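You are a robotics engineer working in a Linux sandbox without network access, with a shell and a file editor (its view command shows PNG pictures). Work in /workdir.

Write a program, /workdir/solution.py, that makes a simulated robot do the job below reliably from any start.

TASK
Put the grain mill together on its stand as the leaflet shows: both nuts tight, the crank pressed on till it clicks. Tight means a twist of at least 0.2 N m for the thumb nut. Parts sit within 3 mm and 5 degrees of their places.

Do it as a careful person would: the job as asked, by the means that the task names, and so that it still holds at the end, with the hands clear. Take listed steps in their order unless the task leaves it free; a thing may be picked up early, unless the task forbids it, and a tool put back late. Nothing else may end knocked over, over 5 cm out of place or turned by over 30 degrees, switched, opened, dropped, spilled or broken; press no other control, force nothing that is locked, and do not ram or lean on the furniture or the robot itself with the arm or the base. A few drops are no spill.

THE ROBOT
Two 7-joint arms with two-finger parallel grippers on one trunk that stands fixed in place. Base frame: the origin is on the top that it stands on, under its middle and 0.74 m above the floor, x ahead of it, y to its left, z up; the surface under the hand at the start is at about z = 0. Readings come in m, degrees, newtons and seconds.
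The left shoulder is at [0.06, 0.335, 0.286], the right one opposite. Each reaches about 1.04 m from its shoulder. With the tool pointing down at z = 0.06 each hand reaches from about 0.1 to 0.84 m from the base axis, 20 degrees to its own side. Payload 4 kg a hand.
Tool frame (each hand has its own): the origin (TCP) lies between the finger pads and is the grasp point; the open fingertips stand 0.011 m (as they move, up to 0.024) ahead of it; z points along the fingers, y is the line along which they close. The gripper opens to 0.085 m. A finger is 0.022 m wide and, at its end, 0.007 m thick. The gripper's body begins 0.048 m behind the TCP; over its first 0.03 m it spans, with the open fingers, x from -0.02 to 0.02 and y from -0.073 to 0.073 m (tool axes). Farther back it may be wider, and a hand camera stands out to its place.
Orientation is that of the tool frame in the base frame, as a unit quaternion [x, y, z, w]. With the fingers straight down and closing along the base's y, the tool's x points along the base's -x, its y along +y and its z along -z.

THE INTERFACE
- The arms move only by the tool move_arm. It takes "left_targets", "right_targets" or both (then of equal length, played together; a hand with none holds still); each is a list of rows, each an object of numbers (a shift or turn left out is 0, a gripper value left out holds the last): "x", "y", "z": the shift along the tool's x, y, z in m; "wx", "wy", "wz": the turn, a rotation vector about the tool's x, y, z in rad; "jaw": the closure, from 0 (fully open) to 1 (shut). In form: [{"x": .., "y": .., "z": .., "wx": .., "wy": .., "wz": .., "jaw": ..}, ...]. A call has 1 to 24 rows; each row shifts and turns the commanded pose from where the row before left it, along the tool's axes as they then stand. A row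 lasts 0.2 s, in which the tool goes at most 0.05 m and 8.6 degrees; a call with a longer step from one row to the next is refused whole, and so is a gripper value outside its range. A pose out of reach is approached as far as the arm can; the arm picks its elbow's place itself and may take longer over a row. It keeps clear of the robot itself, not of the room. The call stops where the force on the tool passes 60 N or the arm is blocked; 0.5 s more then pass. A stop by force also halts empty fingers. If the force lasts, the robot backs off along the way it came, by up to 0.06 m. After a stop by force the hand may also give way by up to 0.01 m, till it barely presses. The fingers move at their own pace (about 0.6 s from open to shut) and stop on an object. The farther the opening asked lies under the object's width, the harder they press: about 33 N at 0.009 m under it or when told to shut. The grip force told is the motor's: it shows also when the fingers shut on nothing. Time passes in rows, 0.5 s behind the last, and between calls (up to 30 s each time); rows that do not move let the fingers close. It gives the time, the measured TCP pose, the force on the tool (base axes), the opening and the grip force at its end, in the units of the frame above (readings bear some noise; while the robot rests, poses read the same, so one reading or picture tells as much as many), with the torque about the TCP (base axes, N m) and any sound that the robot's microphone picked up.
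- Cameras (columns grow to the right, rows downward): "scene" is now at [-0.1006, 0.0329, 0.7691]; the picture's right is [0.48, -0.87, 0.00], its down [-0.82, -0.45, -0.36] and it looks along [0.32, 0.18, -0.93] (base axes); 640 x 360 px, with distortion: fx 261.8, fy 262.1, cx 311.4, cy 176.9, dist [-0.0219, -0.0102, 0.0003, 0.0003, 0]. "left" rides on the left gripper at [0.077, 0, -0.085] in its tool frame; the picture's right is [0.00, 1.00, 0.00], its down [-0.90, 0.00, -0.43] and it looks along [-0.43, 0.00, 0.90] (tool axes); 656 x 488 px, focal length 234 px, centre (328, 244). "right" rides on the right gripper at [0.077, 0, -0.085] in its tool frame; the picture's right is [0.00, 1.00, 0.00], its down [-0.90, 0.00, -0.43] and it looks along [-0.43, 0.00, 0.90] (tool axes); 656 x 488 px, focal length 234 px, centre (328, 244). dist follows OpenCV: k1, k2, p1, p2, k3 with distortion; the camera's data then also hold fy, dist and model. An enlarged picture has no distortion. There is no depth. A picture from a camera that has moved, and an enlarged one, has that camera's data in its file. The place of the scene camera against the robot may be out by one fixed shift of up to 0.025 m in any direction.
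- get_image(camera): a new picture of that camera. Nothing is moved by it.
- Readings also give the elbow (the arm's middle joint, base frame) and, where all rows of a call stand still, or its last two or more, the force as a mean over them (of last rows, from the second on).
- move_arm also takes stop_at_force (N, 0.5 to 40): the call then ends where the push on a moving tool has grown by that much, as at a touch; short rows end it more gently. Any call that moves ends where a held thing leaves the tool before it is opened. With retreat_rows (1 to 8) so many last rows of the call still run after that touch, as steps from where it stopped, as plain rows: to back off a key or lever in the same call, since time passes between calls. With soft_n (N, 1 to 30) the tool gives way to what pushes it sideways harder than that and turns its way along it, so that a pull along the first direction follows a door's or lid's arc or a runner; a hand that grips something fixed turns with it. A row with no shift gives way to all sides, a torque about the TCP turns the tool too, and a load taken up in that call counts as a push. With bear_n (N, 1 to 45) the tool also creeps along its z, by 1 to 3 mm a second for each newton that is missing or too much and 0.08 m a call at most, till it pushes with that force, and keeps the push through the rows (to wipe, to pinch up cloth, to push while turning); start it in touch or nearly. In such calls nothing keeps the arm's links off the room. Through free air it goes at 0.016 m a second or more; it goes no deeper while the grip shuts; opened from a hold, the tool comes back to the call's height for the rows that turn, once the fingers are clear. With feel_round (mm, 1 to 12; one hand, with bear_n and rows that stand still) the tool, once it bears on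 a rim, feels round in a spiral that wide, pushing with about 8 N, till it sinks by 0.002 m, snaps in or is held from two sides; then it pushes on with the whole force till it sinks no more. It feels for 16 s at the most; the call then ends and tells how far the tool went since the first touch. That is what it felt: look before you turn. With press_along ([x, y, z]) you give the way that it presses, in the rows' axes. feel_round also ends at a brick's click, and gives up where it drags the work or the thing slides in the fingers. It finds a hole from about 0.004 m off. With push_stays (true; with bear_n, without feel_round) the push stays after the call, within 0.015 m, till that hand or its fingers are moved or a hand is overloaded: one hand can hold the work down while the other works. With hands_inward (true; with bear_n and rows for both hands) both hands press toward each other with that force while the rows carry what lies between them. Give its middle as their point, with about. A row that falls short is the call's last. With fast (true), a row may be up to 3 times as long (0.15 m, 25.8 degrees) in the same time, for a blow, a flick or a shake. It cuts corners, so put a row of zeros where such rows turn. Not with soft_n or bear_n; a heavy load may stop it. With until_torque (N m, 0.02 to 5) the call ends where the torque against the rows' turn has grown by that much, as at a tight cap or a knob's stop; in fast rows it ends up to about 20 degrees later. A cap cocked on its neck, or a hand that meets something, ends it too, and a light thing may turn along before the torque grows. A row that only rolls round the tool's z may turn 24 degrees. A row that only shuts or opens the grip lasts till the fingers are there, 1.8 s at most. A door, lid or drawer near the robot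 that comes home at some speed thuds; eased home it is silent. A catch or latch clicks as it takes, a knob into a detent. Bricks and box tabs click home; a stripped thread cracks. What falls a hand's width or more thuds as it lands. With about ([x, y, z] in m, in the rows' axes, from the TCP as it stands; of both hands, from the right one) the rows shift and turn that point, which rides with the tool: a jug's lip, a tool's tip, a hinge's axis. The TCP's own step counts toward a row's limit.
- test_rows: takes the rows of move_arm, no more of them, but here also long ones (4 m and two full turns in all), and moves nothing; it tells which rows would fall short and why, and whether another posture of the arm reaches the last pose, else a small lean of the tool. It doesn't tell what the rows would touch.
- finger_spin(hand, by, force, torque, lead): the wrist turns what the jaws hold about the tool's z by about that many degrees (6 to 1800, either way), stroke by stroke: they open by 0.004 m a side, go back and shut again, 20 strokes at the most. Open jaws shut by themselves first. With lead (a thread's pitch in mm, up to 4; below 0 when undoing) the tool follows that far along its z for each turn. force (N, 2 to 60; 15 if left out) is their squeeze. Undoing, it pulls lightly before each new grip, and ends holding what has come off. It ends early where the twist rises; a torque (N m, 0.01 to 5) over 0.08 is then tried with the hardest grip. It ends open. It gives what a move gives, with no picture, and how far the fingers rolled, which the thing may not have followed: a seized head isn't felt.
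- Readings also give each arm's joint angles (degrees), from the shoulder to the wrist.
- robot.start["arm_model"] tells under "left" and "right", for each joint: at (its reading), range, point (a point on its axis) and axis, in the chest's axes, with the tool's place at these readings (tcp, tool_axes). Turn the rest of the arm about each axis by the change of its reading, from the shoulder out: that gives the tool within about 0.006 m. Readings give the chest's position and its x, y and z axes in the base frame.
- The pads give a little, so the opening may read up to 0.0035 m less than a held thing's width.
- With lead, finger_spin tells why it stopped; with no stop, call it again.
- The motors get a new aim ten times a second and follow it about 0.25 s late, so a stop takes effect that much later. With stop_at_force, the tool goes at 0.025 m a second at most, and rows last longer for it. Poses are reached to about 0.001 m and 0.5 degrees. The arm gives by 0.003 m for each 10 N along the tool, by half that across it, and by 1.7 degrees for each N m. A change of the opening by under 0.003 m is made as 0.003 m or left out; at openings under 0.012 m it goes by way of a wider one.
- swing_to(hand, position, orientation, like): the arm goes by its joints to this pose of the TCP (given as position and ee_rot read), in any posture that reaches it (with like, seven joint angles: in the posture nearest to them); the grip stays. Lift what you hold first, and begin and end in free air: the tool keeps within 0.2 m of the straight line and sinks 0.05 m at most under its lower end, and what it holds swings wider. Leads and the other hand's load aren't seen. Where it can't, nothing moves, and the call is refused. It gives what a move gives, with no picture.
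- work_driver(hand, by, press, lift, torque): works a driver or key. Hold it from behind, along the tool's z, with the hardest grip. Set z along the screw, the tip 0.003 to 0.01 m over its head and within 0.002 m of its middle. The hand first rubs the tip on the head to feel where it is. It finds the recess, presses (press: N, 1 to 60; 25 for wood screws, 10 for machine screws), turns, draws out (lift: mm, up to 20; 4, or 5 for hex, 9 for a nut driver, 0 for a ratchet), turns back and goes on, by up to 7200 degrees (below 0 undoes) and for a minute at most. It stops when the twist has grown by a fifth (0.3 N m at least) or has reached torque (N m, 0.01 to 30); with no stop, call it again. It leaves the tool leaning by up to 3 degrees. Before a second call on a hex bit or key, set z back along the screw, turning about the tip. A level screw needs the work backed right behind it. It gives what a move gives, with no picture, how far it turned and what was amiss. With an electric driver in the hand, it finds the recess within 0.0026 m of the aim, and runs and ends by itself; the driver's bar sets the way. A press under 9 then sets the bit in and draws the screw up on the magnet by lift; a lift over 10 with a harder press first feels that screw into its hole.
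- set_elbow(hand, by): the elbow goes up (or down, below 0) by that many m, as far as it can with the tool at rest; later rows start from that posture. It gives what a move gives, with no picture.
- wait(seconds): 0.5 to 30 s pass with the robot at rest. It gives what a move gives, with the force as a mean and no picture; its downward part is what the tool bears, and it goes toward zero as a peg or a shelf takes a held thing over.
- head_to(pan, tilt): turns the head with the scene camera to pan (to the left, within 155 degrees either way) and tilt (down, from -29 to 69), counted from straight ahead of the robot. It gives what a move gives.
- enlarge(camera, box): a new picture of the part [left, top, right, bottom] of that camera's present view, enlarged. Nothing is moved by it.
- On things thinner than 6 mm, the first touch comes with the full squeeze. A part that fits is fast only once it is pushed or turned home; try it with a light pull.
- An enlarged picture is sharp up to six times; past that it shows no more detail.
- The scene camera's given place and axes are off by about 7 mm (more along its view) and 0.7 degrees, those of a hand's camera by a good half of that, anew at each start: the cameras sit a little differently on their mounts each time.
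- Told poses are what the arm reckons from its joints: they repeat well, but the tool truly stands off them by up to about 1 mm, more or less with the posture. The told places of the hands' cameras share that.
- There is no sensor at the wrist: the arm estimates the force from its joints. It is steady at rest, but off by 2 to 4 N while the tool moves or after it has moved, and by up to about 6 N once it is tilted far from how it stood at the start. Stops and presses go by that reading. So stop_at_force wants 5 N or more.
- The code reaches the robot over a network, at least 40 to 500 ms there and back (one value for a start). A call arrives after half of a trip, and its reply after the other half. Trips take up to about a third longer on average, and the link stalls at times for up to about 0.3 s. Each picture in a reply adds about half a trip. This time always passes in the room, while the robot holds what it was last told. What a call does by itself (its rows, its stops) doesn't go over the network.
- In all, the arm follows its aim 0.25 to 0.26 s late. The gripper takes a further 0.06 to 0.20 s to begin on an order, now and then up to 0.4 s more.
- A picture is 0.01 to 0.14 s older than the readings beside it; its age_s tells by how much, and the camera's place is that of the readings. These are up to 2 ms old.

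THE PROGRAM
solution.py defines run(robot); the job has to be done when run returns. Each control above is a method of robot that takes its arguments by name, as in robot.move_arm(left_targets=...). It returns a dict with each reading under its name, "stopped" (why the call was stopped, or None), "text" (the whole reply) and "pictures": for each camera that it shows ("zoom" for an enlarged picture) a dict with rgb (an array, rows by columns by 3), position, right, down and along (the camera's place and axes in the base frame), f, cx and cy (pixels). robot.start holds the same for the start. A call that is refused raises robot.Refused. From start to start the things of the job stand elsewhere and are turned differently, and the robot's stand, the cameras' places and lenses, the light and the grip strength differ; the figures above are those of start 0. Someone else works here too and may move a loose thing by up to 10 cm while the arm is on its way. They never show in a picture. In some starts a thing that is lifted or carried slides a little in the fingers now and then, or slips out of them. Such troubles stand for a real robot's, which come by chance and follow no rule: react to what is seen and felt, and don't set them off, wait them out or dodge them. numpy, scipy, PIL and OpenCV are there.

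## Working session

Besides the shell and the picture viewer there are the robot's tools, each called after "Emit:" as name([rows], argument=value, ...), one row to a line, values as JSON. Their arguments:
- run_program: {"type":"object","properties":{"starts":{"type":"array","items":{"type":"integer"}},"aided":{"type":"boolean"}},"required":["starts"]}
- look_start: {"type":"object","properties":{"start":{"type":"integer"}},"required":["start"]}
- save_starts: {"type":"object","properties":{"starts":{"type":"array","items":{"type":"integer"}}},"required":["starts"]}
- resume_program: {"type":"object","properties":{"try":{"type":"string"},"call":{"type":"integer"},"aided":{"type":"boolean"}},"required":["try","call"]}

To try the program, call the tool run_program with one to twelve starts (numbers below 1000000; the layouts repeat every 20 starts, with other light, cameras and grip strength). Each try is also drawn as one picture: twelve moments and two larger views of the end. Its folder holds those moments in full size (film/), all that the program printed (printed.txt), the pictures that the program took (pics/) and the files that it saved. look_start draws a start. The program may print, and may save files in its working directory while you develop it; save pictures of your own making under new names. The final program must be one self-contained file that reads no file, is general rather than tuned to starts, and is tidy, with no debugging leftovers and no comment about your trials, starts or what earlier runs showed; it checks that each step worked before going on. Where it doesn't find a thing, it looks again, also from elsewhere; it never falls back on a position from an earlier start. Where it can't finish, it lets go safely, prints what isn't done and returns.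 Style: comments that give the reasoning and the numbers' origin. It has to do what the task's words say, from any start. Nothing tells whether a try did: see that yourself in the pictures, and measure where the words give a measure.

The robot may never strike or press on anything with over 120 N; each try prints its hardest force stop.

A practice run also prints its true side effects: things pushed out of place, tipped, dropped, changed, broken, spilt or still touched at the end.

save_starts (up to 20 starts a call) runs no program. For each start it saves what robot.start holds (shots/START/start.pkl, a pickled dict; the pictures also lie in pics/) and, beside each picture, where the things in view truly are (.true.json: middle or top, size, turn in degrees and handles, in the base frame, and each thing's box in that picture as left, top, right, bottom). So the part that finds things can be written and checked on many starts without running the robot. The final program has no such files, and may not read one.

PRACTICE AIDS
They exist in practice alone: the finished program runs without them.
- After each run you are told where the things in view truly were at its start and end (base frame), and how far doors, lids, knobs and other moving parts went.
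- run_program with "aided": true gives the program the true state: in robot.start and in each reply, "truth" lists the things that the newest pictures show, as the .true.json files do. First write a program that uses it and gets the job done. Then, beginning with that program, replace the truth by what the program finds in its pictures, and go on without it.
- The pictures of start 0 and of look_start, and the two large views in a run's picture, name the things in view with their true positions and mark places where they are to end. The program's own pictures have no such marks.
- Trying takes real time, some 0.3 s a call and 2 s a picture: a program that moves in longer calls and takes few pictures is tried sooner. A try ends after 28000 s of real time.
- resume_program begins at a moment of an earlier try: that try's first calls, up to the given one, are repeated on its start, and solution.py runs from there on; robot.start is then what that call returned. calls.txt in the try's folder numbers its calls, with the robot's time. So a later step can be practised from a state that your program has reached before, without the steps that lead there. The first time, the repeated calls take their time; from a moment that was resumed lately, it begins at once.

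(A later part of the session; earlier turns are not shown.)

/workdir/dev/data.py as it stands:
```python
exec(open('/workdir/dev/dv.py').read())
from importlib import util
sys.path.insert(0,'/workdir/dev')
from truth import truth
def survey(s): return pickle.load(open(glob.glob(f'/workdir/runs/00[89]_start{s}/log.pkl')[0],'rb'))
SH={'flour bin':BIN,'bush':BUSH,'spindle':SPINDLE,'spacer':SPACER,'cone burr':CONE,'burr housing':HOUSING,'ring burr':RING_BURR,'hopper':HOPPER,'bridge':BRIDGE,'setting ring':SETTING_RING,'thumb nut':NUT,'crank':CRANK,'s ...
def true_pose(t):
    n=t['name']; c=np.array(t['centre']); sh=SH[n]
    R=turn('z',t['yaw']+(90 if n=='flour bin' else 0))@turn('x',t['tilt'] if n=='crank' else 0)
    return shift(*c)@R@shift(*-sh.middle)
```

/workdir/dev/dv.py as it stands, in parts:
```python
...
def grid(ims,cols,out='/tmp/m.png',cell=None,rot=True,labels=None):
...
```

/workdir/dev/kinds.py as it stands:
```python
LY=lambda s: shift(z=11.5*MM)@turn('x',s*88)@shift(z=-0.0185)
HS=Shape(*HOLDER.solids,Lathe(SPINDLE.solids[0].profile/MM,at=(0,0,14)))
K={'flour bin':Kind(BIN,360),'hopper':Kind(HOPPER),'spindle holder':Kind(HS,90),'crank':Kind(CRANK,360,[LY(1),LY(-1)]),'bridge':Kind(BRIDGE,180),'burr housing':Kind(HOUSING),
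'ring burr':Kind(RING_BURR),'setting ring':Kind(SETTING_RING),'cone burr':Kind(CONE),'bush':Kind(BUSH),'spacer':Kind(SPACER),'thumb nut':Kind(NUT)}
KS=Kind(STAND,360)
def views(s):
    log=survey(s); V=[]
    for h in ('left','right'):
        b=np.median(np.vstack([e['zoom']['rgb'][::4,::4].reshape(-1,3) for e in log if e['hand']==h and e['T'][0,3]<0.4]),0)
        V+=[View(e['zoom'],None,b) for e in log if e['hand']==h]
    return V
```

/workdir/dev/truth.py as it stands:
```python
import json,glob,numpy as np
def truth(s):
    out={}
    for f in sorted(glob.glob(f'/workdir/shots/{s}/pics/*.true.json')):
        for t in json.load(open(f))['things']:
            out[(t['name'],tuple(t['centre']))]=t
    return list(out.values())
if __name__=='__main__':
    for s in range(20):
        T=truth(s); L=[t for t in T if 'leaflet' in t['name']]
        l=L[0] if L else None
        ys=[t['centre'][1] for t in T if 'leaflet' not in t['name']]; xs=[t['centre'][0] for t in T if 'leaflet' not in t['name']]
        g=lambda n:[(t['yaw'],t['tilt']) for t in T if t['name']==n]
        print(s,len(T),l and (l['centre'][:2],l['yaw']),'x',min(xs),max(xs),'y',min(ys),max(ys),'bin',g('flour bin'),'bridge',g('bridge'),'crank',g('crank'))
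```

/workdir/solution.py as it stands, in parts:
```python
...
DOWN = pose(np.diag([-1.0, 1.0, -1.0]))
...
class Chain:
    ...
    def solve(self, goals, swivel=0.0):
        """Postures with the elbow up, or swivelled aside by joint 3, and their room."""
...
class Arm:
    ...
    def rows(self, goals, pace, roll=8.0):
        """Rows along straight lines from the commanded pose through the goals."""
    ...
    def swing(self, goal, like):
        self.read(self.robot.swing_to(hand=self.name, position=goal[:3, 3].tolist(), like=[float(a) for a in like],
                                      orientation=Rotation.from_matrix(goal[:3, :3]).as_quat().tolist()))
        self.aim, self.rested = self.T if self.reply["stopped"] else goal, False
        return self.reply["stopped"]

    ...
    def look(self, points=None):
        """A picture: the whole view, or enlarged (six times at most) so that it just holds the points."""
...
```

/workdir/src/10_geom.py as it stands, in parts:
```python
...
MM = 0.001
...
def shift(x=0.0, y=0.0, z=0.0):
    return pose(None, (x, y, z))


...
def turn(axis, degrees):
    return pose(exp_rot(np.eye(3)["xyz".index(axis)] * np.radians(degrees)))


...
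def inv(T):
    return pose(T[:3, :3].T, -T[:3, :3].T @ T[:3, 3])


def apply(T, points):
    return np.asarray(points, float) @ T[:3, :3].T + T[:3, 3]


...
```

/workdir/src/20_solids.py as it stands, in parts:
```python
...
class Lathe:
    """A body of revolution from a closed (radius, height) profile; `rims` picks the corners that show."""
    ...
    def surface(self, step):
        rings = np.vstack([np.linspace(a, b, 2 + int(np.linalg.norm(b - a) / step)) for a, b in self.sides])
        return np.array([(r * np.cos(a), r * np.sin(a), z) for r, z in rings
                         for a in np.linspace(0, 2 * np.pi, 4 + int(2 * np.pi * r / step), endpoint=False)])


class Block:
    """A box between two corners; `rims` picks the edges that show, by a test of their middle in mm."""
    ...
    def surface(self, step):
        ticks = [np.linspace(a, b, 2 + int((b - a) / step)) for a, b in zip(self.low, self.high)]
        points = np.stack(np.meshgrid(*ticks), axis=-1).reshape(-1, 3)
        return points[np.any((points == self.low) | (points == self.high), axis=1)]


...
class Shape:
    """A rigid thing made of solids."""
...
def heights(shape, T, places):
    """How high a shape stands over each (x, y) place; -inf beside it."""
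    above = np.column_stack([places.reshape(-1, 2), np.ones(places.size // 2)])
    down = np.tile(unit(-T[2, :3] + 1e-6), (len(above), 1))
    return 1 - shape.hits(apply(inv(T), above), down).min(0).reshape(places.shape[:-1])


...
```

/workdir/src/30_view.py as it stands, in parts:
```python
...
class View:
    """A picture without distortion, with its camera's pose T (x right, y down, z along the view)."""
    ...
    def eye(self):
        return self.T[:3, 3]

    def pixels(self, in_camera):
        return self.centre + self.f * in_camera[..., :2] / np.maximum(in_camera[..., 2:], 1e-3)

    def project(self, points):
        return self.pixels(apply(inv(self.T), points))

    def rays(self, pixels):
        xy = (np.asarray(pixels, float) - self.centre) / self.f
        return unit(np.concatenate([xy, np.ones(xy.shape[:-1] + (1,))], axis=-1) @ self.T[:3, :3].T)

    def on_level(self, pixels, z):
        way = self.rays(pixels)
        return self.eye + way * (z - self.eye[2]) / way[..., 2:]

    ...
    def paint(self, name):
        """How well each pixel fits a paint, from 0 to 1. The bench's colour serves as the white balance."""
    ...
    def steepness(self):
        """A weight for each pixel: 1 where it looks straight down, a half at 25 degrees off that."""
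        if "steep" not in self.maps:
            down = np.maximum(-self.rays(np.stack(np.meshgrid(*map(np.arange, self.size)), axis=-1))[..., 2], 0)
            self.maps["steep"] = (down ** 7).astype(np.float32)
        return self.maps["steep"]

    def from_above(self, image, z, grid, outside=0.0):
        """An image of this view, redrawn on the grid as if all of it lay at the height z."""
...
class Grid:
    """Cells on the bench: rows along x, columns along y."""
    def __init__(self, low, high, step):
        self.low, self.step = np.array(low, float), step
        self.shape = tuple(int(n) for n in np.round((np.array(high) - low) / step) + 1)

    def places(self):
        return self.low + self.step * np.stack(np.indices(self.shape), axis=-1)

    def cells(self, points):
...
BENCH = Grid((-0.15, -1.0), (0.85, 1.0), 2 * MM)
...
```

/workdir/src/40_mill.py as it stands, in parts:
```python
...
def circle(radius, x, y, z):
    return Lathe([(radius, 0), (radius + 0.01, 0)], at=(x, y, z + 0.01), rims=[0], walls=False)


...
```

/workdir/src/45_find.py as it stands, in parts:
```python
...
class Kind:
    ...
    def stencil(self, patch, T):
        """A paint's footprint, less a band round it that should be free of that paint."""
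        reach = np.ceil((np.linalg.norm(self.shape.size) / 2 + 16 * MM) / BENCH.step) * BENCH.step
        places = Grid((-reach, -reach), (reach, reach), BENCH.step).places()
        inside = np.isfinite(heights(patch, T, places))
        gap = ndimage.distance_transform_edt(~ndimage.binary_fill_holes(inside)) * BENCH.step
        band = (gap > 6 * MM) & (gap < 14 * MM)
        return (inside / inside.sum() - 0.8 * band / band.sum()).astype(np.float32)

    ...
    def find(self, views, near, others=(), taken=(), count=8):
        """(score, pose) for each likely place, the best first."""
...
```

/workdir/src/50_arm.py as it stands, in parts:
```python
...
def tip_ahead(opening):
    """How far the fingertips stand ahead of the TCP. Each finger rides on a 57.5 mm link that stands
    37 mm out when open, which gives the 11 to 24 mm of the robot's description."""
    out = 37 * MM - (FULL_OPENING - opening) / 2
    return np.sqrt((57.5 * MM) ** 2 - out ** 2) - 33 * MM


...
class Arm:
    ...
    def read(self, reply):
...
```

View /tmp/m.png

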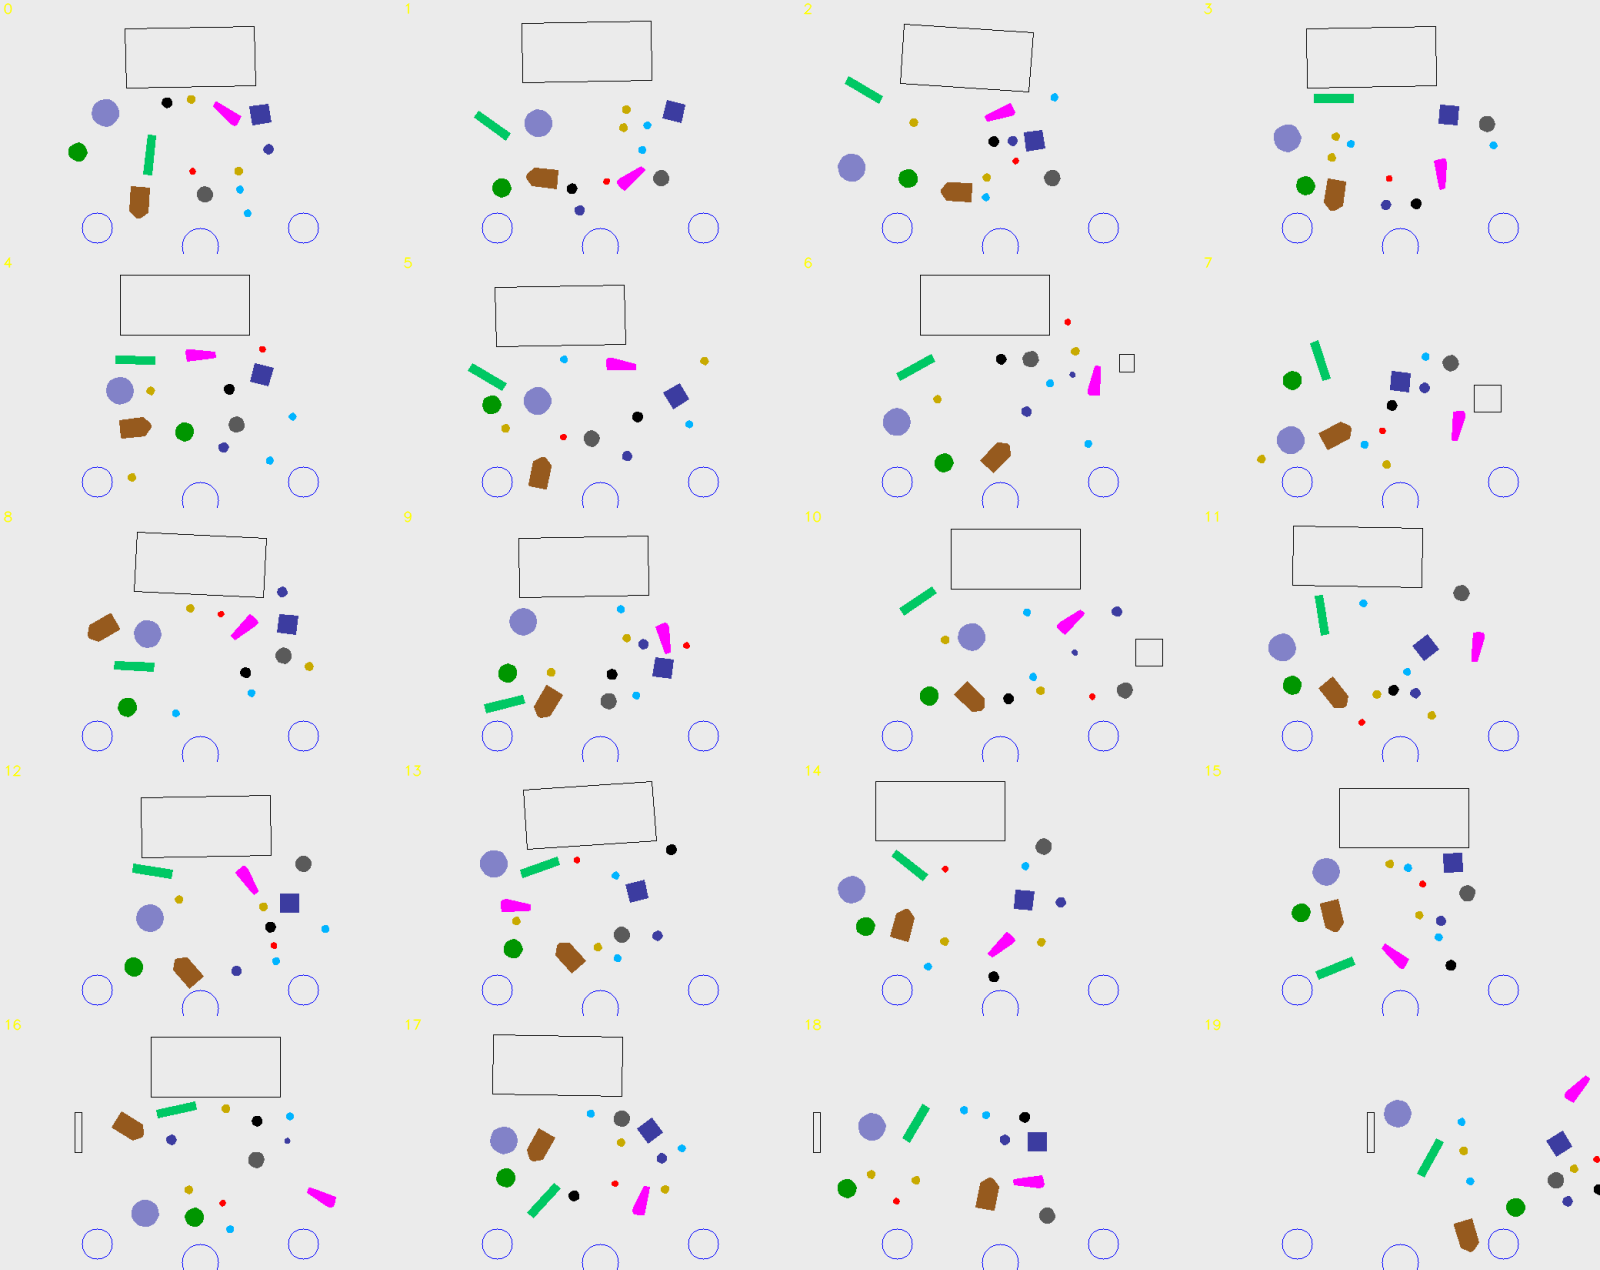

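```bash
cd /workdir && export OMP_NUM_THREADS=1 && cat > dev/t_leaf.py <<'E'
exec(open('/workdir/dev/data.py').read())
for s in (0,1,12,15):
    log=survey(s); L=[t for t in truth(s) if 'leaflet' in t['name']][0]
    print(s,L['centre'],L['size'],L['yaw'])
    V=[View(e['zoom']) for e in log if e['hand']=='left']
    sift=cv2.SIFT_create(); F=[sift.detectAndCompute(cv2.cvtColor(v.rgb,cv2.COLOR_RGB2GRAY),None) for v in V]
    V=[View(e['full']) for e in log if e['hand']=='right']+[View(e['zoom']) for e in log if e['hand']=='right']
    F=[sift.detectAndCompute(cv2.resize(cv2.cvtColor(v.rgb,cv2.COLOR_RGB2GRAY),None,fx=2,fy=2),None) for v in V]
    P=[]
    for i,j in itertools.combinations(range(len(V)),2):
        if np.linalg.norm(V[i].eye-V[j].eye)<0.1: continue
        for m,n in cv2.BFMatcher().knnMatch(F[i][1],F[j][1],2):
            if m.distance<0.75*n.distance:
                a=V[i].rays(np.array(F[i][0][m.queryIdx].pt)/2-.25);b=V[j].rays(np.array(F[j][0][m.trainIdx].pt)/2-.25)
                t=np.linalg.lstsq(np.c_[a,-b],V[j].eye-V[i].eye,rcond=None)[0]
                p,q=V[i].eye+t[0]*a,V[j].eye+t[1]*b
                if np.linalg.norm(p-q)<0.002 and t.min()>0: P.append(p)
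    P=np.array(P); Lq=apply(inv(shift(*L['centre'][:2])@turn('z',L['yaw']+90)),P)
    Lq=Lq[(abs(Lq[:,1])<0.2)&(abs(Lq[:,0])<0.15)&(Lq[:,2]>0.015)&(Lq[:,2]<0.3)&(Lq[:,0]>-0.1)]
    for z in np.arange(0.02,0.28,0.03):
        m=abs(Lq[:,2]-z)<0.015
        if m.any(): print('  z %.3f x %.3f n %d'%(np.median(Lq[m,2]),np.median(Lq[m,0]),m.sum()),end='')
    print()
E
python3 dev/t_leaf.py; python3 - <<'E'
import sys; sys.path.insert(0,'/workdir/dev')
from truth import truth
for s in (6,7,10,16,19):
    print(s,[(t['name'],t['centre'],t['size']) for t in truth(s) if t['name'] not in ('flour bin','bush','spindle','spacer','cone burr','burr housing','ring burr','hopper','bridge','setting ring','thumb nut','crank','spindle holder')])
E
```

```text
0 [0.613, 0.031, 0.133] [0.42, 0.193, 0.265] -89.0
  z 0.023 x -0.085 n 74  z 0.054 x -0.067 n 219  z 0.079 x -0.052 n 279  z 0.109 x -0.034 n 149  z 0.137 x -0.017 n 153  z 0.166 x -0.000 n 110  z 0.198 x 0.019 n 36  z 0.226 x 0.036 n 21  z 0.247 x 0.042 n 1
1 [0.631, 0.043, 0.133] [0.42, 0.193, 0.265] -89.0
  z 0.023 x -0.080 n 17  z 0.055 x -0.064 n 118  z 0.079 x -0.050 n 167  z 0.107 x -0.035 n 104  z 0.139 x -0.016 n 95  z 0.169 x 0.001 n 60  z 0.193 x 0.015 n 20  z 0.229 x 0.035 n 6
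12 [0.59, -0.02, 0.133] [0.42, 0.193, 0.265] -89.0
  z 0.025 x -0.079 n 146  z 0.052 x -0.063 n 315  z 0.078 x -0.048 n 278  z 0.113 x -0.027 n 201  z 0.138 x -0.012 n 254  z 0.172 x 0.008 n 106  z 0.195 x 0.021 n 99  z 0.225 x 0.040 n 47  z 0.251 x 0.053 n 9
15 [0.618, -0.014, 0.133] [0.42, 0.193, 0.265] -90.0
  z 0.024 x -0.080 n 68  z 0.055 x -0.062 n 132  z 0.080 x -0.049 n 256  z 0.115 x -0.029 n 157  z 0.138 x -0.017 n 149  z 0.167 x -0.001 n 109  z 0.194 x 0.016 n 37  z 0.234 x 0.037 n 19
6 [('grain mill leaflet', [0.634, 0.05, 0.133], [0.42, 0.193, 0.265]), ('sweeper', [0.445, -0.412, 0.008], [0.049, 0.057, 0.016])]
7 [('sieve frame', [0.33, -0.285, 0.02], [0.088, 0.088, 0.04])]
10 [('grain mill leaflet', [0.634, -0.05, 0.133], [0.42, 0.193, 0.265]), ('sieve frame', [0.33, -0.485, 0.02], [0.088, 0.088, 0.04])]
16 [('docker handle', [0.422, 0.395, 0.078], [0.022, 0.13, 0.112]), ('grain mill leaflet', [0.634, -0.05, 0.133], [0.42, 0.193, 0.265])]
19 [('docker handle', [0.422, 0.095, 0.078], [0.022, 0.13, 0.112])]
```

```bash
cd /workdir && export OMP_NUM_THREADS=1 && cat > dev/t_relief.py <<'E'
exec(open('/workdir/dev/data.py').read()); exec(open('dev/kinds.py').read())
ims=[]
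for s in map(int,sys.argv[1:]):
    V=views(s)
    tot=0;w=1e-4
    for v in V:
        k=v.from_above(v.steepness(),0,BENCH); tot=tot+k[...,None]*v.from_above(v.rgb.astype(np.float32),0,BENCH); w=w+k
    im=(tot/w[...,None]).astype(np.uint8)
    levels=[0,0.01,0.02,0.035,0.05,0.07,0.1,0.14,0.2,0.27]
    H=np.full(BENCH.shape,0.3)
    for z in levels[::-1]:
        free=np.max([v.from_above(v.paint('bench'),z,BENCH) for v in V],0)>0.6
        H[free]=z
    ims+= [im[60:480], cv2.applyColorMap((np.sqrt(H/0.3)*255).astype(np.uint8),cv2.COLORMAP_JET)[60:480,:,::-1]]
grid(ims,2,cell=(750,320))
E
python3 dev/t_relief.py 0 7 16 19
```

```text
(no output)
```

View /tmp/m.png

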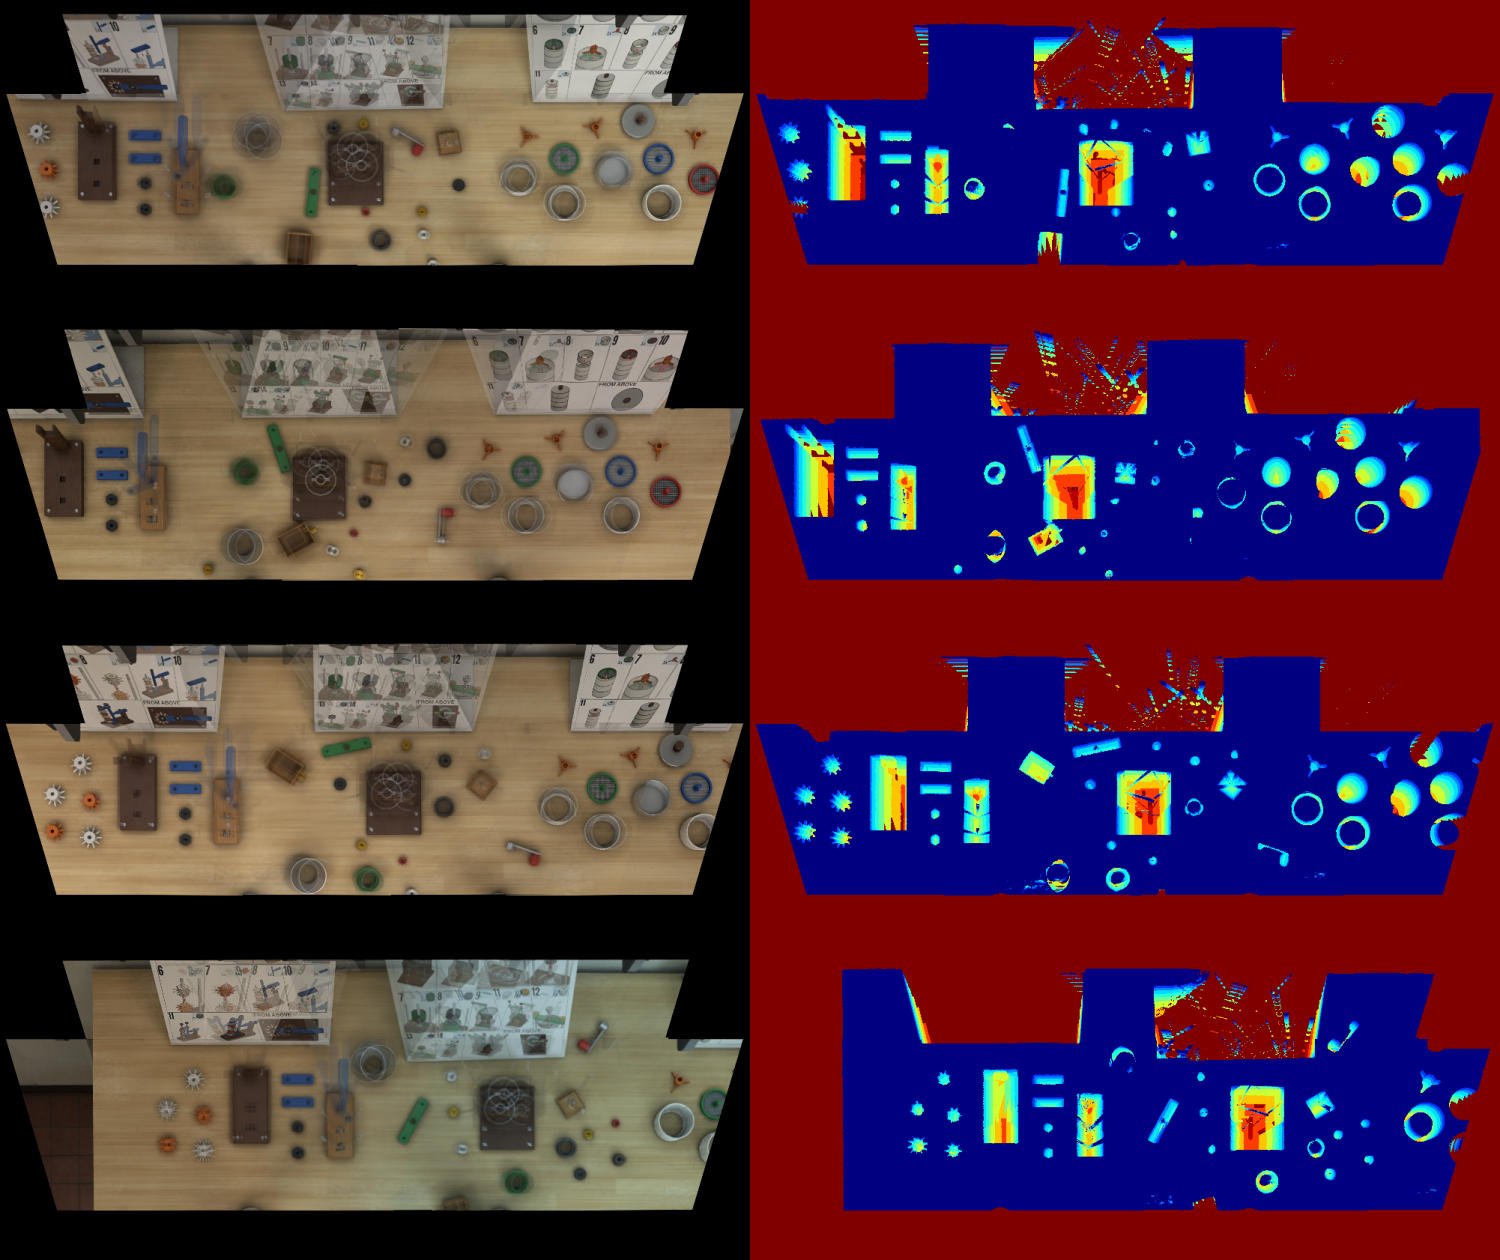

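```bash
cd /workdir && cat > dev/e7.py <<'E'
import pickle
def run(robot):
    A = {n: Arm(robot, n) for n in ('left', 'right')}
    log = []
    def sw(a, T):
        best = max((a.chain.solve(T[None], s) + (s,) for s in (0, -30, 30, -60, 60)), key=lambda r: min(r[1][0], 15) - abs(r[2]) / 30)
        try: st = a.swing(T, best[0][0])
        except robot.Refused as e: st = 'REF ' + str(e)
        print('swing', a.name, T[:3, 3], best[0][0].round(), best[1].round(), '->', a.q.round(), st)
    sw(A['right'], shift(0.25, -0.59, 0.36) @ DOWN)
    a = A['left']
    for T in (shift(0.3, 0.05, 0.36) @ turn('z', 180) @ turn('y', -35) @ DOWN, shift(0.2, 0.2, 0.36) @ turn('z', -130) @ turn('y', -30) @ DOWN, shift(0.1, 0.0, 0.36) @ DOWN, shift(0.1, -0.1, 0.3) @ DOWN, shift(0.085, -0.22, 0.3) @ DOWN):
        sw(a, T)
        log.append(a.look().picture)
    sw(a, shift(0.12, 0.0, 0.3) @ DOWN)
    for x in (0.16, 0.12, 0.08, 0.04):
        for y in (0.0, -0.15):
            r = robot.test_rows(left_targets=a.rows([shift(x, y, 0.3) @ DOWN, shift(x, y, 0.03) @ DOWN], 1.0))
            print(x, y, r['text'])
    print({k: v for k, v in r.items() if k != 'text'})
    pickle.dump(log, open('log.pkl', 'wb'))
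E
cat src/[1-5]*.py dev/e7.py > solution.py
```

```text
(no output)
```

Emit:
run_program(starts=[0])

```text
start 0: the program ran to its end; ended at 45 s after 24 calls; force stops 0; side effects: none; picture: runs/010_start0/film.png
truly, at the start (base frame, m): flour bin middle [0.141, 0.197, 0.023], turned -94.0 degrees; bush middle [0.184, -0.13, 0.009], turned -147.0 degrees; spindle middle [0.428, -0.196, 0.081], turned -81.0 degrees; spacer middle [0.243, 0.024, 0.005], turned 146.0 degrees; cone burr middle [0.466, 0.107, 0.013], turned 19.0 degrees; burr housing middle [0.306, 0.397, 0.019], turned 127.0 degrees; ring burr middle [0.168, -0.016, 0.012], turned 163.0 degrees; hopper middle [0.433, 0.307, 0.023], turned -106.0 degrees; bridge middle [0.296, 0.163, 0.005], turned -6.0 degrees; bush middle [0.107, -0.155, 0.009], turned -170.0 degrees; setting ring middle [0.315, -0.223, 0.005], turned 7.0 degrees; thumb nut middle [0.477, 0.028, 0.007], turned -168.0 degrees; thumb nut middle [0.244, -0.126, 0.007], turned 91.0 degrees; crank middle [0.429, -0.084, 0.012], turned -120.0 degrees; spindle holder middle [0.428, -0.196, 0.015], turned -81.0 degrees; grain mill leaflet middle [0.613, 0.031, 0.133], turned -89.0 degrees
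truly, at the end (base frame, m): flour bin middle [0.141, 0.197, 0.023], turned -94.0 degrees; bush middle [0.184, -0.13, 0.009], turned -147.0 degrees; spindle middle [0.428, -0.196, 0.081], turned -81.0 degrees; spacer middle [0.243, 0.024, 0.005], turned 146.0 degrees; cone burr middle [0.466, 0.107, 0.013], turned 19.0 degrees; burr housing middle [0.306, 0.397, 0.019], turned 127.0 degrees; ring burr middle [0.168, -0.016, 0.012], turned 163.0 degrees; hopper middle [0.433, 0.307, 0.023], turned -106.0 degrees; bridge middle [0.296, 0.163, 0.005], turned -6.0 degrees; bush middle [0.107, -0.155, 0.009], turned -170.0 degrees; setting ring middle [0.315, -0.223, 0.005], turned 7.0 degrees; thumb nut middle [0.477, 0.028, 0.007], turned -168.0 degrees; thumb nut middle [0.244, -0.126, 0.007], turned 91.0 degrees; crank middle [0.429, -0.084, 0.012], turned -120.0 degrees; sieve frame middle [0.265, -0.505, 0.02], turned -90.0 degrees; sifter pan middle [0.35, -0.63, 0.018], turned -90.0 degrees
swing right [ 0.25 -0.59  0.36] [ -54.    1.    0.   95.    0.   83. -126.] [34.] -> [ -57.    2.   -3.   95.    0.   83. -126.] None
swing left [0.3  0.05 0.36] [  4.  39. -60.  70.   2. 106. -63.] [11.] -> [  3.  40. -63.  70.   4. 106. -64.] None
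swing left [0.2  0.2  0.36] [  2.  -9.   0. 113. -23.  95. -51.] [22.] -> [  1.  -9.  -1. 112. -23.  96. -51.] None
swing left [0.1  0.   0.36] [83.  3.  0. 94. -0. 83. 97.] [34.] -> [76.  3. -7. 94.  0. 83. 97.] None
swing left [ 0.1 -0.1  0.3] [85. 18.  0. 87. -0. 76. 95.] [41.] -> [83. 18. -3. 87.  1. 76. 95.] None
swing left [ 0.085 -0.22   0.3  ] [87. 34.  0. 60. -0. 86. 93.] [31.] -> [83. 18. -3. 87.  1. 76. 95.] REF it found no way there; nothing moved
swing left [0.12 0.   0.3 ] [ 79.   5.   0. 103.  -0.  72. 101.] [42.] -> [ 77.   5.  -3. 103.   0.  72. 100.] None
0.16 0.0 every row is in reach
0.16 -0.15 every row is in reach
0.12 0.0 every row is in reach
0.12 -0.15 every row is in reach
0.08 0.0 left hand would fall short: row 2 (row 2: the arm would meet the robot's body; short by 0.111 m and 0.0 degrees; no clear posture reaches the last pose from here; it does with the tool turned by [0.0, 15.0, 0.0] degrees about the base axes)
0.08 -0.15 every row is in reach
0.04 0.0 left hand would fall short: row 2 (row 2: the arm would meet the robot's body; short by 0.27 m and 0.0 degrees; no clear posture reaches the last pose from here)
0.04 -0.15 every row is in reach
{'stopped': None, 'every row is in reach': '', 'pictures': {}}
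```

```bash
cd /workdir && export OMP_NUM_THREADS=1 && cat > /tmp/a.py <<'E'
exec(open('/workdir/dev/dv.py').read())
log=pickle.load(open('runs/010_start0/log.pkl','rb'))
ims=[]
for p in log[:3]:
    v=View(p); im=v.rgb.copy()
    for z in (0,0.1,0.2,0.3):
        for r in (0.05,):
            for a in np.arange(0,6.28,0.2):
                u=v.project(np.array([r*np.cos(a),r*np.sin(a),z])); cv2.circle(im,tuple(np.clip(u,-999,999).astype(int)),1,(255,0,255),-1)
    ims.append(im)
grid(ims,3,rot=False,cell=(520,390))
E
python3 /tmp/a.py
```

```text
(no output)
```

View /tmp/m.png

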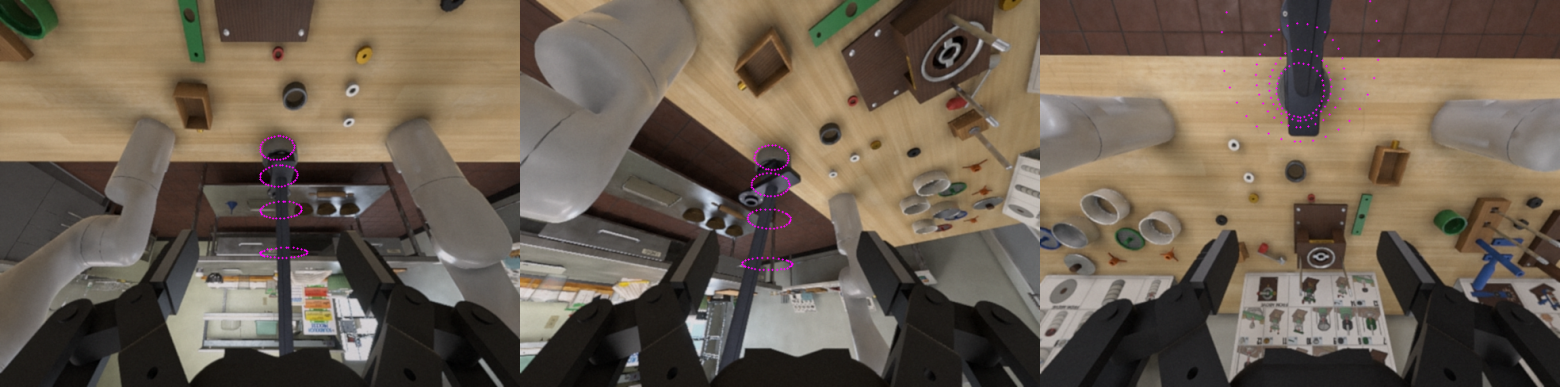

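```bash
cd /workdir && export OMP_NUM_THREADS=1 && cat > src/55_hand.py <<'E'
# ----------------------------------------------------------------------------------------------
# The hand's bulk, and the room for it
# ----------------------------------------------------------------------------------------------

# In the tool frame, in mm, from the robot's description and from pictures of one hand by the other.
PAD = 11.0      # half a finger's width
HAND_BODY = Shape(
    Block((-20, -40, -95), (20, 40, -48)),
    Lathe([(0, -135), (37.5, -135), (37.5, -85), (0, -85)]),
    Lathe([(0, -360), (47, -360), (47, -135), (0, -135)]),
    Block((-58, -18, -119), (-37, 18, -84)),
    Block((37, -21, -116), (64, 21, -100)), Block((64, -21, -116), (93, 21, -85)),      # the camera on its bracket
    Block((37, -45, -160), (76, 45, -141))).surface(4 * MM)


def fingers(opening):
    """Pads, sloping backs, spring links and drivers at an opening."""
    w, t = opening / 2 / MM, tip_ahead(opening) / MM
    return Shape(*[solid for s in (-1, 1) for solid in (
        Block((-PAD, s * w, t - 38), (PAD, s * (w + 7.5), t)),
        Block((-7.5, s * w, t - 18), (7.5, s * (w + 16), t - 7)),
        Block((-7.5, s * w, t - 32), (7.5, s * (w + 23), t - 18)),
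        Block((-13.5, s * w, t - 62), (13.5, s * (w + 31), t - 32)),
        Block((-19.5, s * min(w, 12), -55), (19.5, s * (w + 14), t - 38)),
        Block((-13.5, 0, -95), (13.5, s * (62 + w / 4), -50)))])


def hand_points(*openings):
    return np.vstack([HAND_BODY] + [fingers(opening).surface(3 * MM) for opening in openings])


class Hold:
    """A way to take a thing that rests on a level. The hand leans by `tilt`, with its camera up, and
    closes across `width`. The lowest corner of its pads is `low` over the level, and the spot `at`
    lies `aside` from that corner along the tips' edge. All in mm. `cost` ranks the holds of one thing."""

    def __init__(self, width, low, tilt=0, aside=PAD, at=(0, 0), yaw=0, cost=0.0):
        self.width, self.cost = width * MM, cost + tilt / 60
        self.T = (shift(at[0] * MM, at[1] * MM, (low + aside * np.sin(np.radians(tilt))) * MM) @ turn("z", yaw) @ DOWN
                  @ turn("y", tilt) @ shift((PAD - aside) * MM, 0, -tip_ahead(self.width)))
E
cat > dev/t_holds.py <<'E'
exec(open('/workdir/dev/dv.py').read())
from scipy.spatial import cKDTree
Z=dict(bush=64.8,spindle=66.8,spacer=87.8,cone=96.8,housing=72,ring=98,hopper=110)
S=dict(bush=BUSH,spindle=SPINDLE,spacer=SPACER,cone=CONE,housing=HOUSING,ring=RING_BURR,hopper=HOPPER)
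def tree(upto):
    P=[STAND.surface(1.5*MM)]
    for n in S:
        if n==upto: break
        P.append(S[n].surface(1*MM)+[0,0,Z[n]*MM])
    return cKDTree(np.vstack(P))
for n,w,lows,asides in (('spacer',19.4,(1,),(2,4,6,11)),('cone',33,(1,5,8),(2,5,11)),('housing',59.8,(10,16,20),(5,11,14)),('ring',50.8,(10,13,15),(2,5,8,11))):
    t=tree(n); H=hand_points(w*MM,(w+5)*MM)
    for tilt in (25,30,35,40,45):
        line=f'{n} tilt {tilt}:'
        for low in lows:
            for a in asides:
                P=apply(shift(z=Z[n]*MM)@Hold(w,low,tilt,a,yaw=180).T,H)
                # the whole way down
                d=min(t.query(P+[0,0,dz*MM],distance_upper_bound=0.02)[0].min() for dz in (0,4,8,15,25))
                line+=f' {low}/{a}:{d/MM:.1f}'
        print(line)
E
python3 dev/t_holds.py
```

```text
spacer tilt 25: 1/2:0.3 1/4:1.4 1/6:2.5 1/11:3.9
spacer tilt 30: 1/2:1.5 1/4:1.8 1/6:2.4 1/11:4.0
spacer tilt 35: 1/2:1.4 1/4:1.7 1/6:2.3 1/11:4.0
spacer tilt 40: 1/2:1.4 1/4:1.7 1/6:2.1 1/11:3.9
spacer tilt 45: 1/2:1.4 1/4:1.7 1/6:2.0 1/11:3.7
cone tilt 25: 1/2:0.2 1/5:0.1 1/11:0.6 5/2:0.2 5/5:0.1 5/11:0.6 8/2:0.2 8/5:0.1 8/11:0.6
cone tilt 30: 1/2:0.2 1/5:0.2 1/11:2.0 5/2:0.2 5/5:0.2 5/11:2.0 8/2:0.2 8/5:0.2 8/11:2.0
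cone tilt 35: 1/2:0.4 1/5:0.6 1/11:4.9 5/2:0.4 5/5:0.6 5/11:4.9 8/2:0.4 8/5:0.6 8/11:4.9
cone tilt 40: 1/2:1.3 1/5:3.3 1/11:7.8 5/2:1.3 5/5:3.3 5/11:7.8 8/2:1.3 8/5:3.3 8/11:7.8
cone tilt 45: 1/2:4.4 1/5:6.5 1/11:8.4 5/2:4.4 5/5:6.5 5/11:9.7 8/2:4.4 8/5:6.5 8/11:9.7
housing tilt 25: 10/5:0.1 10/11:0.1 10/14:0.8 16/5:0.1 16/11:0.1 16/14:0.8 20/5:0.1 20/11:0.1 20/14:0.8
housing tilt 30: 10/5:0.1 10/11:0.4 10/14:0.6 16/5:0.1 16/11:0.4 16/14:0.6 20/5:0.1 20/11:0.4 20/14:0.6
housing tilt 35: 10/5:0.2 10/11:0.6 10/14:0.8 16/5:0.2 16/11:0.7 16/14:0.8 20/5:0.2 20/11:0.7 20/14:0.8
housing tilt 40: 10/5:0.3 10/11:0.8 10/14:1.1 16/5:0.3 16/11:0.8 16/14:1.1 20/5:0.3 20/11:0.8 20/14:1.1
housing tilt 45: 10/5:0.5 10/11:0.8 10/14:1.6 16/5:0.5 16/11:0.8 16/14:1.6 20/5:0.5 20/11:0.8 20/14:1.6
ring tilt 25: 10/2:0.2 10/5:0.2 10/8:0.3 10/11:0.2 13/2:0.2 13/5:0.2 13/8:0.3 13/11:0.2 15/2:0.2 15/5:0.2 15/8:0.2 15/11:0.2
ring tilt 30: 10/2:0.2 10/5:0.1 10/8:0.2 10/11:0.2 13/2:0.2 13/5:0.1 13/8:0.2 13/11:0.3 15/2:0.2 15/5:0.1 15/8:0.2 15/11:0.3
ring tilt 35: 10/2:0.2 10/5:0.3 10/8:0.4 10/11:0.4 13/2:0.1 13/5:0.3 13/8:0.5 13/11:1.0 15/2:0.1 15/5:0.3 15/8:0.5 15/11:2.0
ring tilt 40: 10/2:0.4 10/5:0.4 10/8:0.3 10/11:0.4 13/2:0.4 13/5:0.8 13/8:1.1 13/11:1.0 15/2:0.4 15/5:0.9 15/8:1.4 15/11:3.0
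ring tilt 45: 10/2:0.4 10/5:0.3 10/8:0.2 10/11:0.3 13/2:0.8 13/5:1.1 13/8:1.1 13/11:1.1 15/2:0.8 15/5:1.1 15/8:3.0 15/11:3.0
```

```bash
cd /workdir && export OMP_NUM_THREADS=1 && python3 - <<'E'
import re
s=open('src/55_hand.py').read()
a=s.index('def fingers'); b=s.index('def hand_points')
s=s[:a]+'''def fingers(opening):
    """Pads, sloping backs, spring links and drivers at an opening."""
    w, t = opening / 2 / MM, tip_ahead(opening) / MM
    return Shape(*[solid for s in (-1, 1) for solid in (
        Block((-PAD, s * w, t - 38), (PAD, s * (w + 7.5), t)),
        *[Block((-7.5, s * w, t - 32), (7.5, s * (w + 11 + up * 0.47), t - up)) for up in (7, 12, 17, 22, 27)],
        Block((-13.5, s * w, t - 62), (13.5, s * (w + 31), t - 32)),
        Block((-19.5, s * min(w, 12), -55), (19.5, s * (w + 14), t - 38)),
        Block((-13.5, 0, -95), (13.5, s * (62 + w / 4), -50)))])


'''+s[b:]
open('src/55_hand.py','w').write(s)
E
cat > dev/t_holds.py <<'E'
exec(open('/workdir/dev/dv.py').read())
from scipy.spatial import cKDTree
Z=dict(bush=64.8,spindle=66.8,spacer=87.8,cone=96.8,housing=72,ring=98,hopper=110)
S=dict(bush=BUSH,spindle=SPINDLE,spacer=SPACER,cone=CONE,housing=HOUSING,ring=RING_BURR,hopper=HOPPER)
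def tree(upto):
    P=[STAND.surface(1.5*MM)]
    for n in S:
        if n==upto: break
        P.append(S[n].surface(1*MM)+[0,0,Z[n]*MM])
    return cKDTree(np.vstack(P))
for n,w,lows,asides in (('spacer',19.4,(1,),(2,4)),('cone',33,(1,),(2,5,8)),('housing',59.8,(16,),(11,13,15)),('ring',50.8,(13,15),(3,5,8))):
    t=tree(n); H=hand_points(w*MM,(w+4)*MM)
    for tilt in (30,35,40,45,50):
        line=f'{n} {tilt}:'
        for low in lows:
            for a in asides:
                P=apply(shift(z=Z[n]*MM)@Hold(w,low,tilt,a,yaw=180).T,H)
                D=np.min([t.query(P+[0,0,dz*MM],distance_upper_bound=0.02)[0] for dz in (0,4,8,15,25)],0)
                i=D.argmin(); line+=f' {low}/{a}:{D[i]/MM:.1f}@{np.round(H[i]/MM).astype(int).tolist()}'
        print(line)
E
python3 dev/t_holds.py
```

```text
spacer 30: 1/2:1.5@[-11, -10, 24] 1/4:1.8@[-11, -10, 24]
spacer 35: 1/2:1.4@[-11, -10, 24] 1/4:1.7@[-11, 10, 24]
spacer 40: 1/2:1.4@[-11, 10, 24] 1/4:1.7@[-11, 10, 24]
spacer 45: 1/2:1.4@[-11, 10, 24] 1/4:1.7@[-11, 10, 24]
spacer 50: 1/2:1.4@[-11, -10, 24] 1/4:1.6@[-11, -10, 24]
cone 30: 1/2:0.3@[11, -50, -9] 1/5:0.4@[14, 50, -14] 1/8:0.5@[14, 50, -9]
cone 35: 1/2:0.5@[11, -50, -9] 1/5:0.6@[14, -50, -9] 1/8:2.7@[14, -50, -9]
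cone 40: 1/2:1.5@[14, -50, -9] 1/5:3.4@[14, -50, -9] 1/8:5.6@[14, -50, -9]
cone 45: 1/2:4.5@[14, -50, -9] 1/5:6.5@[14, -50, -9] 1/8:7.8@[-8, -16, 23]
cone 50: 1/2:6.9@[-11, -16, 23] 1/5:7.2@[-11, -16, 23] 1/8:7.6@[-11, -16, 23]
housing 30: 16/11:0.3@[8, 51, 1] 16/13:0.9@[8, -49, 6] 16/15:1.9@[8, -49, 6]
housing 35: 16/11:0.7@[8, -49, 6] 16/13:1.6@[8, -49, 6] 16/15:2.8@[8, -49, 6]
housing 40: 16/11:1.4@[8, -49, 6] 16/13:2.4@[8, -49, 6] 16/15:3.3@[8, -46, 11]
housing 45: 16/11:2.2@[8, -49, 6] 16/13:3.1@[8, -46, 11] 16/15:3.7@[8, -46, 11]
housing 50: 16/11:3.0@[8, -46, 11] 16/13:3.4@[8, -46, 11] 16/15:4.1@[8, -46, 11]
ring 30: 13/3:0.1@[14, -51, -22] 13/5:0.1@[14, -50, -17] 13/8:0.2@[14, 50, -12] 15/3:0.1@[14, -51, -22] 15/5:0.1@[14, -50, -17] 15/8:0.2@[14, 50, -12]
ring 35: 13/3:0.2@[11, -51, -11] 13/5:0.4@[14, -53, -12] 13/8:1.1@[-11, 28, 21] 15/3:0.2@[11, -51, -11] 15/5:0.4@[14, -53, -12] 15/8:2.1@[14, -51, -11]
ring 40: 13/3:1.1@[-11, -28, 21] 13/5:1.0@[-11, -28, 21] 13/8:1.1@[-11, 28, 21] 15/3:1.3@[8, -49, -2] 15/5:2.5@[8, -49, -2] 15/8:3.0@[-11, 28, 21]
ring 45: 13/3:1.0@[-11, 28, 21] 13/5:1.1@[-11, -28, 21] 13/8:1.1@[-11, -28, 21] 15/3:2.9@[8, -46, 3] 15/5:3.0@[-11, -28, 21] 15/8:3.0@[-11, -28, 21]
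ring 50: 13/3:1.0@[-11, 28, 21] 13/5:1.0@[-11, -28, 21] 13/8:1.1@[-11, -28, 21] 15/3:3.0@[-11, 28, 21] 15/5:3.0@[-11, -28, 21] 15/8:3.0@[-11, -28, 21]
```

```bash
cd /workdir && export OMP_NUM_THREADS=1 && cat >> src/55_hand.py <<'E'


# The robot's own fixed parts: the arms' columns, and the head's mast with its foot and bracket.
ROBOT = Shape(
    *[Lathe([(0, 0), (56, 0), (56, 420), (0, 420)], at=(60, y, 0)) for y in (-335, 335)],
    Lathe([(0, 0), (58, 0), (58, 140), (0, 140)]), Block((-150, -30, 0), (75, 30, 140)), Block((-150, -40, 0), (-30, 40, 800)))


def stamp(height, grid, shape, T):
    """Raise a height map to a shape's top."""
    hull = apply(T, shape.hull)
    (i0, i1), (j0, j1) = grid.cells(np.array([hull.min(0), hull.max(0)]))
    window = np.s_[i0:i1 + 1, j0:j1 + 1]
    height[window] = np.maximum(height[window], heights(shape, T, grid.places()[window]))


def grown(height, cells):
    return cv2.dilate(height, cv2.getStructuringElement(cv2.MORPH_ELLIPSE, (2 * cells + 1,) * 2))


class Terrain:
    """The heights round a place, to the mm. A hand comes and goes straight down and up, so it has a
    free way if all of it ends above them."""
    MARGINS = (0, 1, 2, 4, 7, 11)       # mm

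    def __init__(self, place, relief, things):
        self.grid = Grid(place[:2] - 0.33, place[:2] + 0.33, MM)
        height = relief[BENCH.cells(self.grid.places())]
        for shape, T in things:
            stamp(height, self.grid, shape, T)
        self.levels = [grown(np.where(height > 0, height + m * MM, 0).astype(np.float32), m) for m in self.MARGINS]

    def clearance(self, poses, points):
        """For each pose the margin (mm) that the points keep; -1 where they would hit something."""
        margins = np.full(len(poses), -1.0)
        for i, T in enumerate(poses):
            at = apply(T, points)
            cells = self.grid.cells(at)
            for margin, level in zip(self.MARGINS, self.levels):
                if np.any(at[:, 2] <= level[cells]):
                    break
                margins[i] = margin
        return margins


def outline_mask(view, things):
    """The pixels that the (shape, pose) things cover, with a fringe for the error of their poses."""
    mask = np.zeros(view.size[::-1], np.uint8)
    for shape, T in things:
        for solid in shape.solids:
            corners = apply(inv(view.T) @ T @ solid.T, solid.hull())
            if corners[:, 2].max() > 0.02:
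                corners[:, 2] = np.maximum(corners[:, 2], 0.02)
                cv2.fillConvexPoly(mask, cv2.convexHull(np.clip(view.pixels(corners), -2e4, 2e4).astype(np.int32)), 1)
    return grown(mask, 5).astype(np.float32)


def map_relief(views, things):
    """The heights of all that isn't among the known things: leaflets, the wall, other people's work."""
    known = [outline_mask(v, things + v.covers) for v in views]
    bare = np.max([v.from_above(v.paint("bench"), 0, BENCH) for v in views], axis=0) > 0.6
    under = np.zeros(BENCH.shape, np.float32)
    for shape, T in things:
        stamp(under, BENCH, shape, T)
    ground = cv2.morphologyEx((bare | (grown(under, 3) > 0)).astype(np.uint8), cv2.MORPH_OPEN, np.ones((5, 5)))
    labels = ndimage.label(ground)[0]
    ground = labels == np.bincount(labels[labels > 0]).argmax()
    # Where the ground ends at the back stands a leaflet, which leans back by 30 degrees, or the wall.
    x = BENCH.places()[..., 0]
    foot = ndimage.median_filter(np.where(ground, x, -1).max(0), 51, mode="nearest")
    back = np.where(x > np.percentile(foot, 95), 1.0, np.clip((x - foot) * np.tan(np.radians(60)), 0, 0.28))
    # A cell of space is filled if no view sees bench through it and two see some other thing. Rays
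    # that end on known things or at the back tell nothing.
    step, open_ground, marks = 15 * MM, (x < foot) & (x > 0), []
    for v, hidden in zip(views, known):
        rays = v.on_level(np.stack(np.meshgrid(*map(np.arange, v.size)), axis=-1), 0)
        marks.append(np.dstack([v.paint("bench"), (1 - v.paint("bench")) * open_ground[BENCH.cells(rays)]]) * (1 - hidden[..., None]))
    filled = []
    for z in np.arange(0, 0.25, step):
        seen = np.array([v.from_above(mark.astype(np.float32), z, BENCH) > 0.6 for v, mark in zip(views, marks)])
        solid = ~seen[..., 0].any(0) & (seen[..., 1].sum(0) >= 2)
        filled.append(cv2.morphologyEx(solid.astype(np.uint8), cv2.MORPH_OPEN, np.ones((2, 2))))
    labels = ndimage.label(filled, np.ones((3, 3, 3)))[0]
    standing = np.isin(labels, np.unique(labels[0])[1:])
    tops = (standing * step * np.arange(1, len(filled) + 1)[:, None, None]).max(0)
    return grown(np.maximum(back, tops).astype(np.float32), 1)
E
python3 - <<'E'
s=open('/workdir/src/30_view.py').read()
s=s.replace('''        self.shape = tuple(int(n) for n in np.round((np.array(high) - low) / step) + 1)

    def places(self):
        return self.low + self.step * np.stack(np.indices(self.shape), axis=-1)
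''','''        self.shape = tuple(int(n) for n in np.round((np.array(high) - low) / step) + 1)
        self.places = self.low + step * np.stack(np.indices(self.shape), axis=-1)
''')
open('/workdir/src/30_view.py','w').write(s)
E
sed -i 's/\.places()/.places/g' src/*.py
cat > dev/t_relief.py <<'E'
exec(open('/workdir/dev/data.py').read()); exec(open('dev/kinds.py').read())
ims=[]
for s in map(int,sys.argv[1:]):
    V=views(s); t0=time.time()
    S=KS.find(V,np.array([0.35,0]),count=3)[0][1]
    things=[(STAND,S),(ROBOT,np.eye(4))]+[(SH[t['name']],true_pose(t)) for t in truth(s) if t['name'] in SH]
    for v,e in zip(V,[e for h in ('left','right') for e in survey(s) if e['hand']==h]): v.covers=[(fingers(e['w']),e['T'])]
    t0=time.time(); H=map_relief(V,things); print(time.time()-t0)
    ims+= [cv2.applyColorMap((np.sqrt(np.minimum(H,0.3)/0.3)*255).astype(np.uint8),cv2.COLORMAP_JET)[60:480,:,::-1]]
grid(ims,2,cell=(650,280))
E
python3 dev/t_relief.py 0 7 16 19 4 12
```

```text
2.616021156311035
2.659649133682251
2.871856451034546
2.939985990524292
2.812680959701538
3.005889892578125
```

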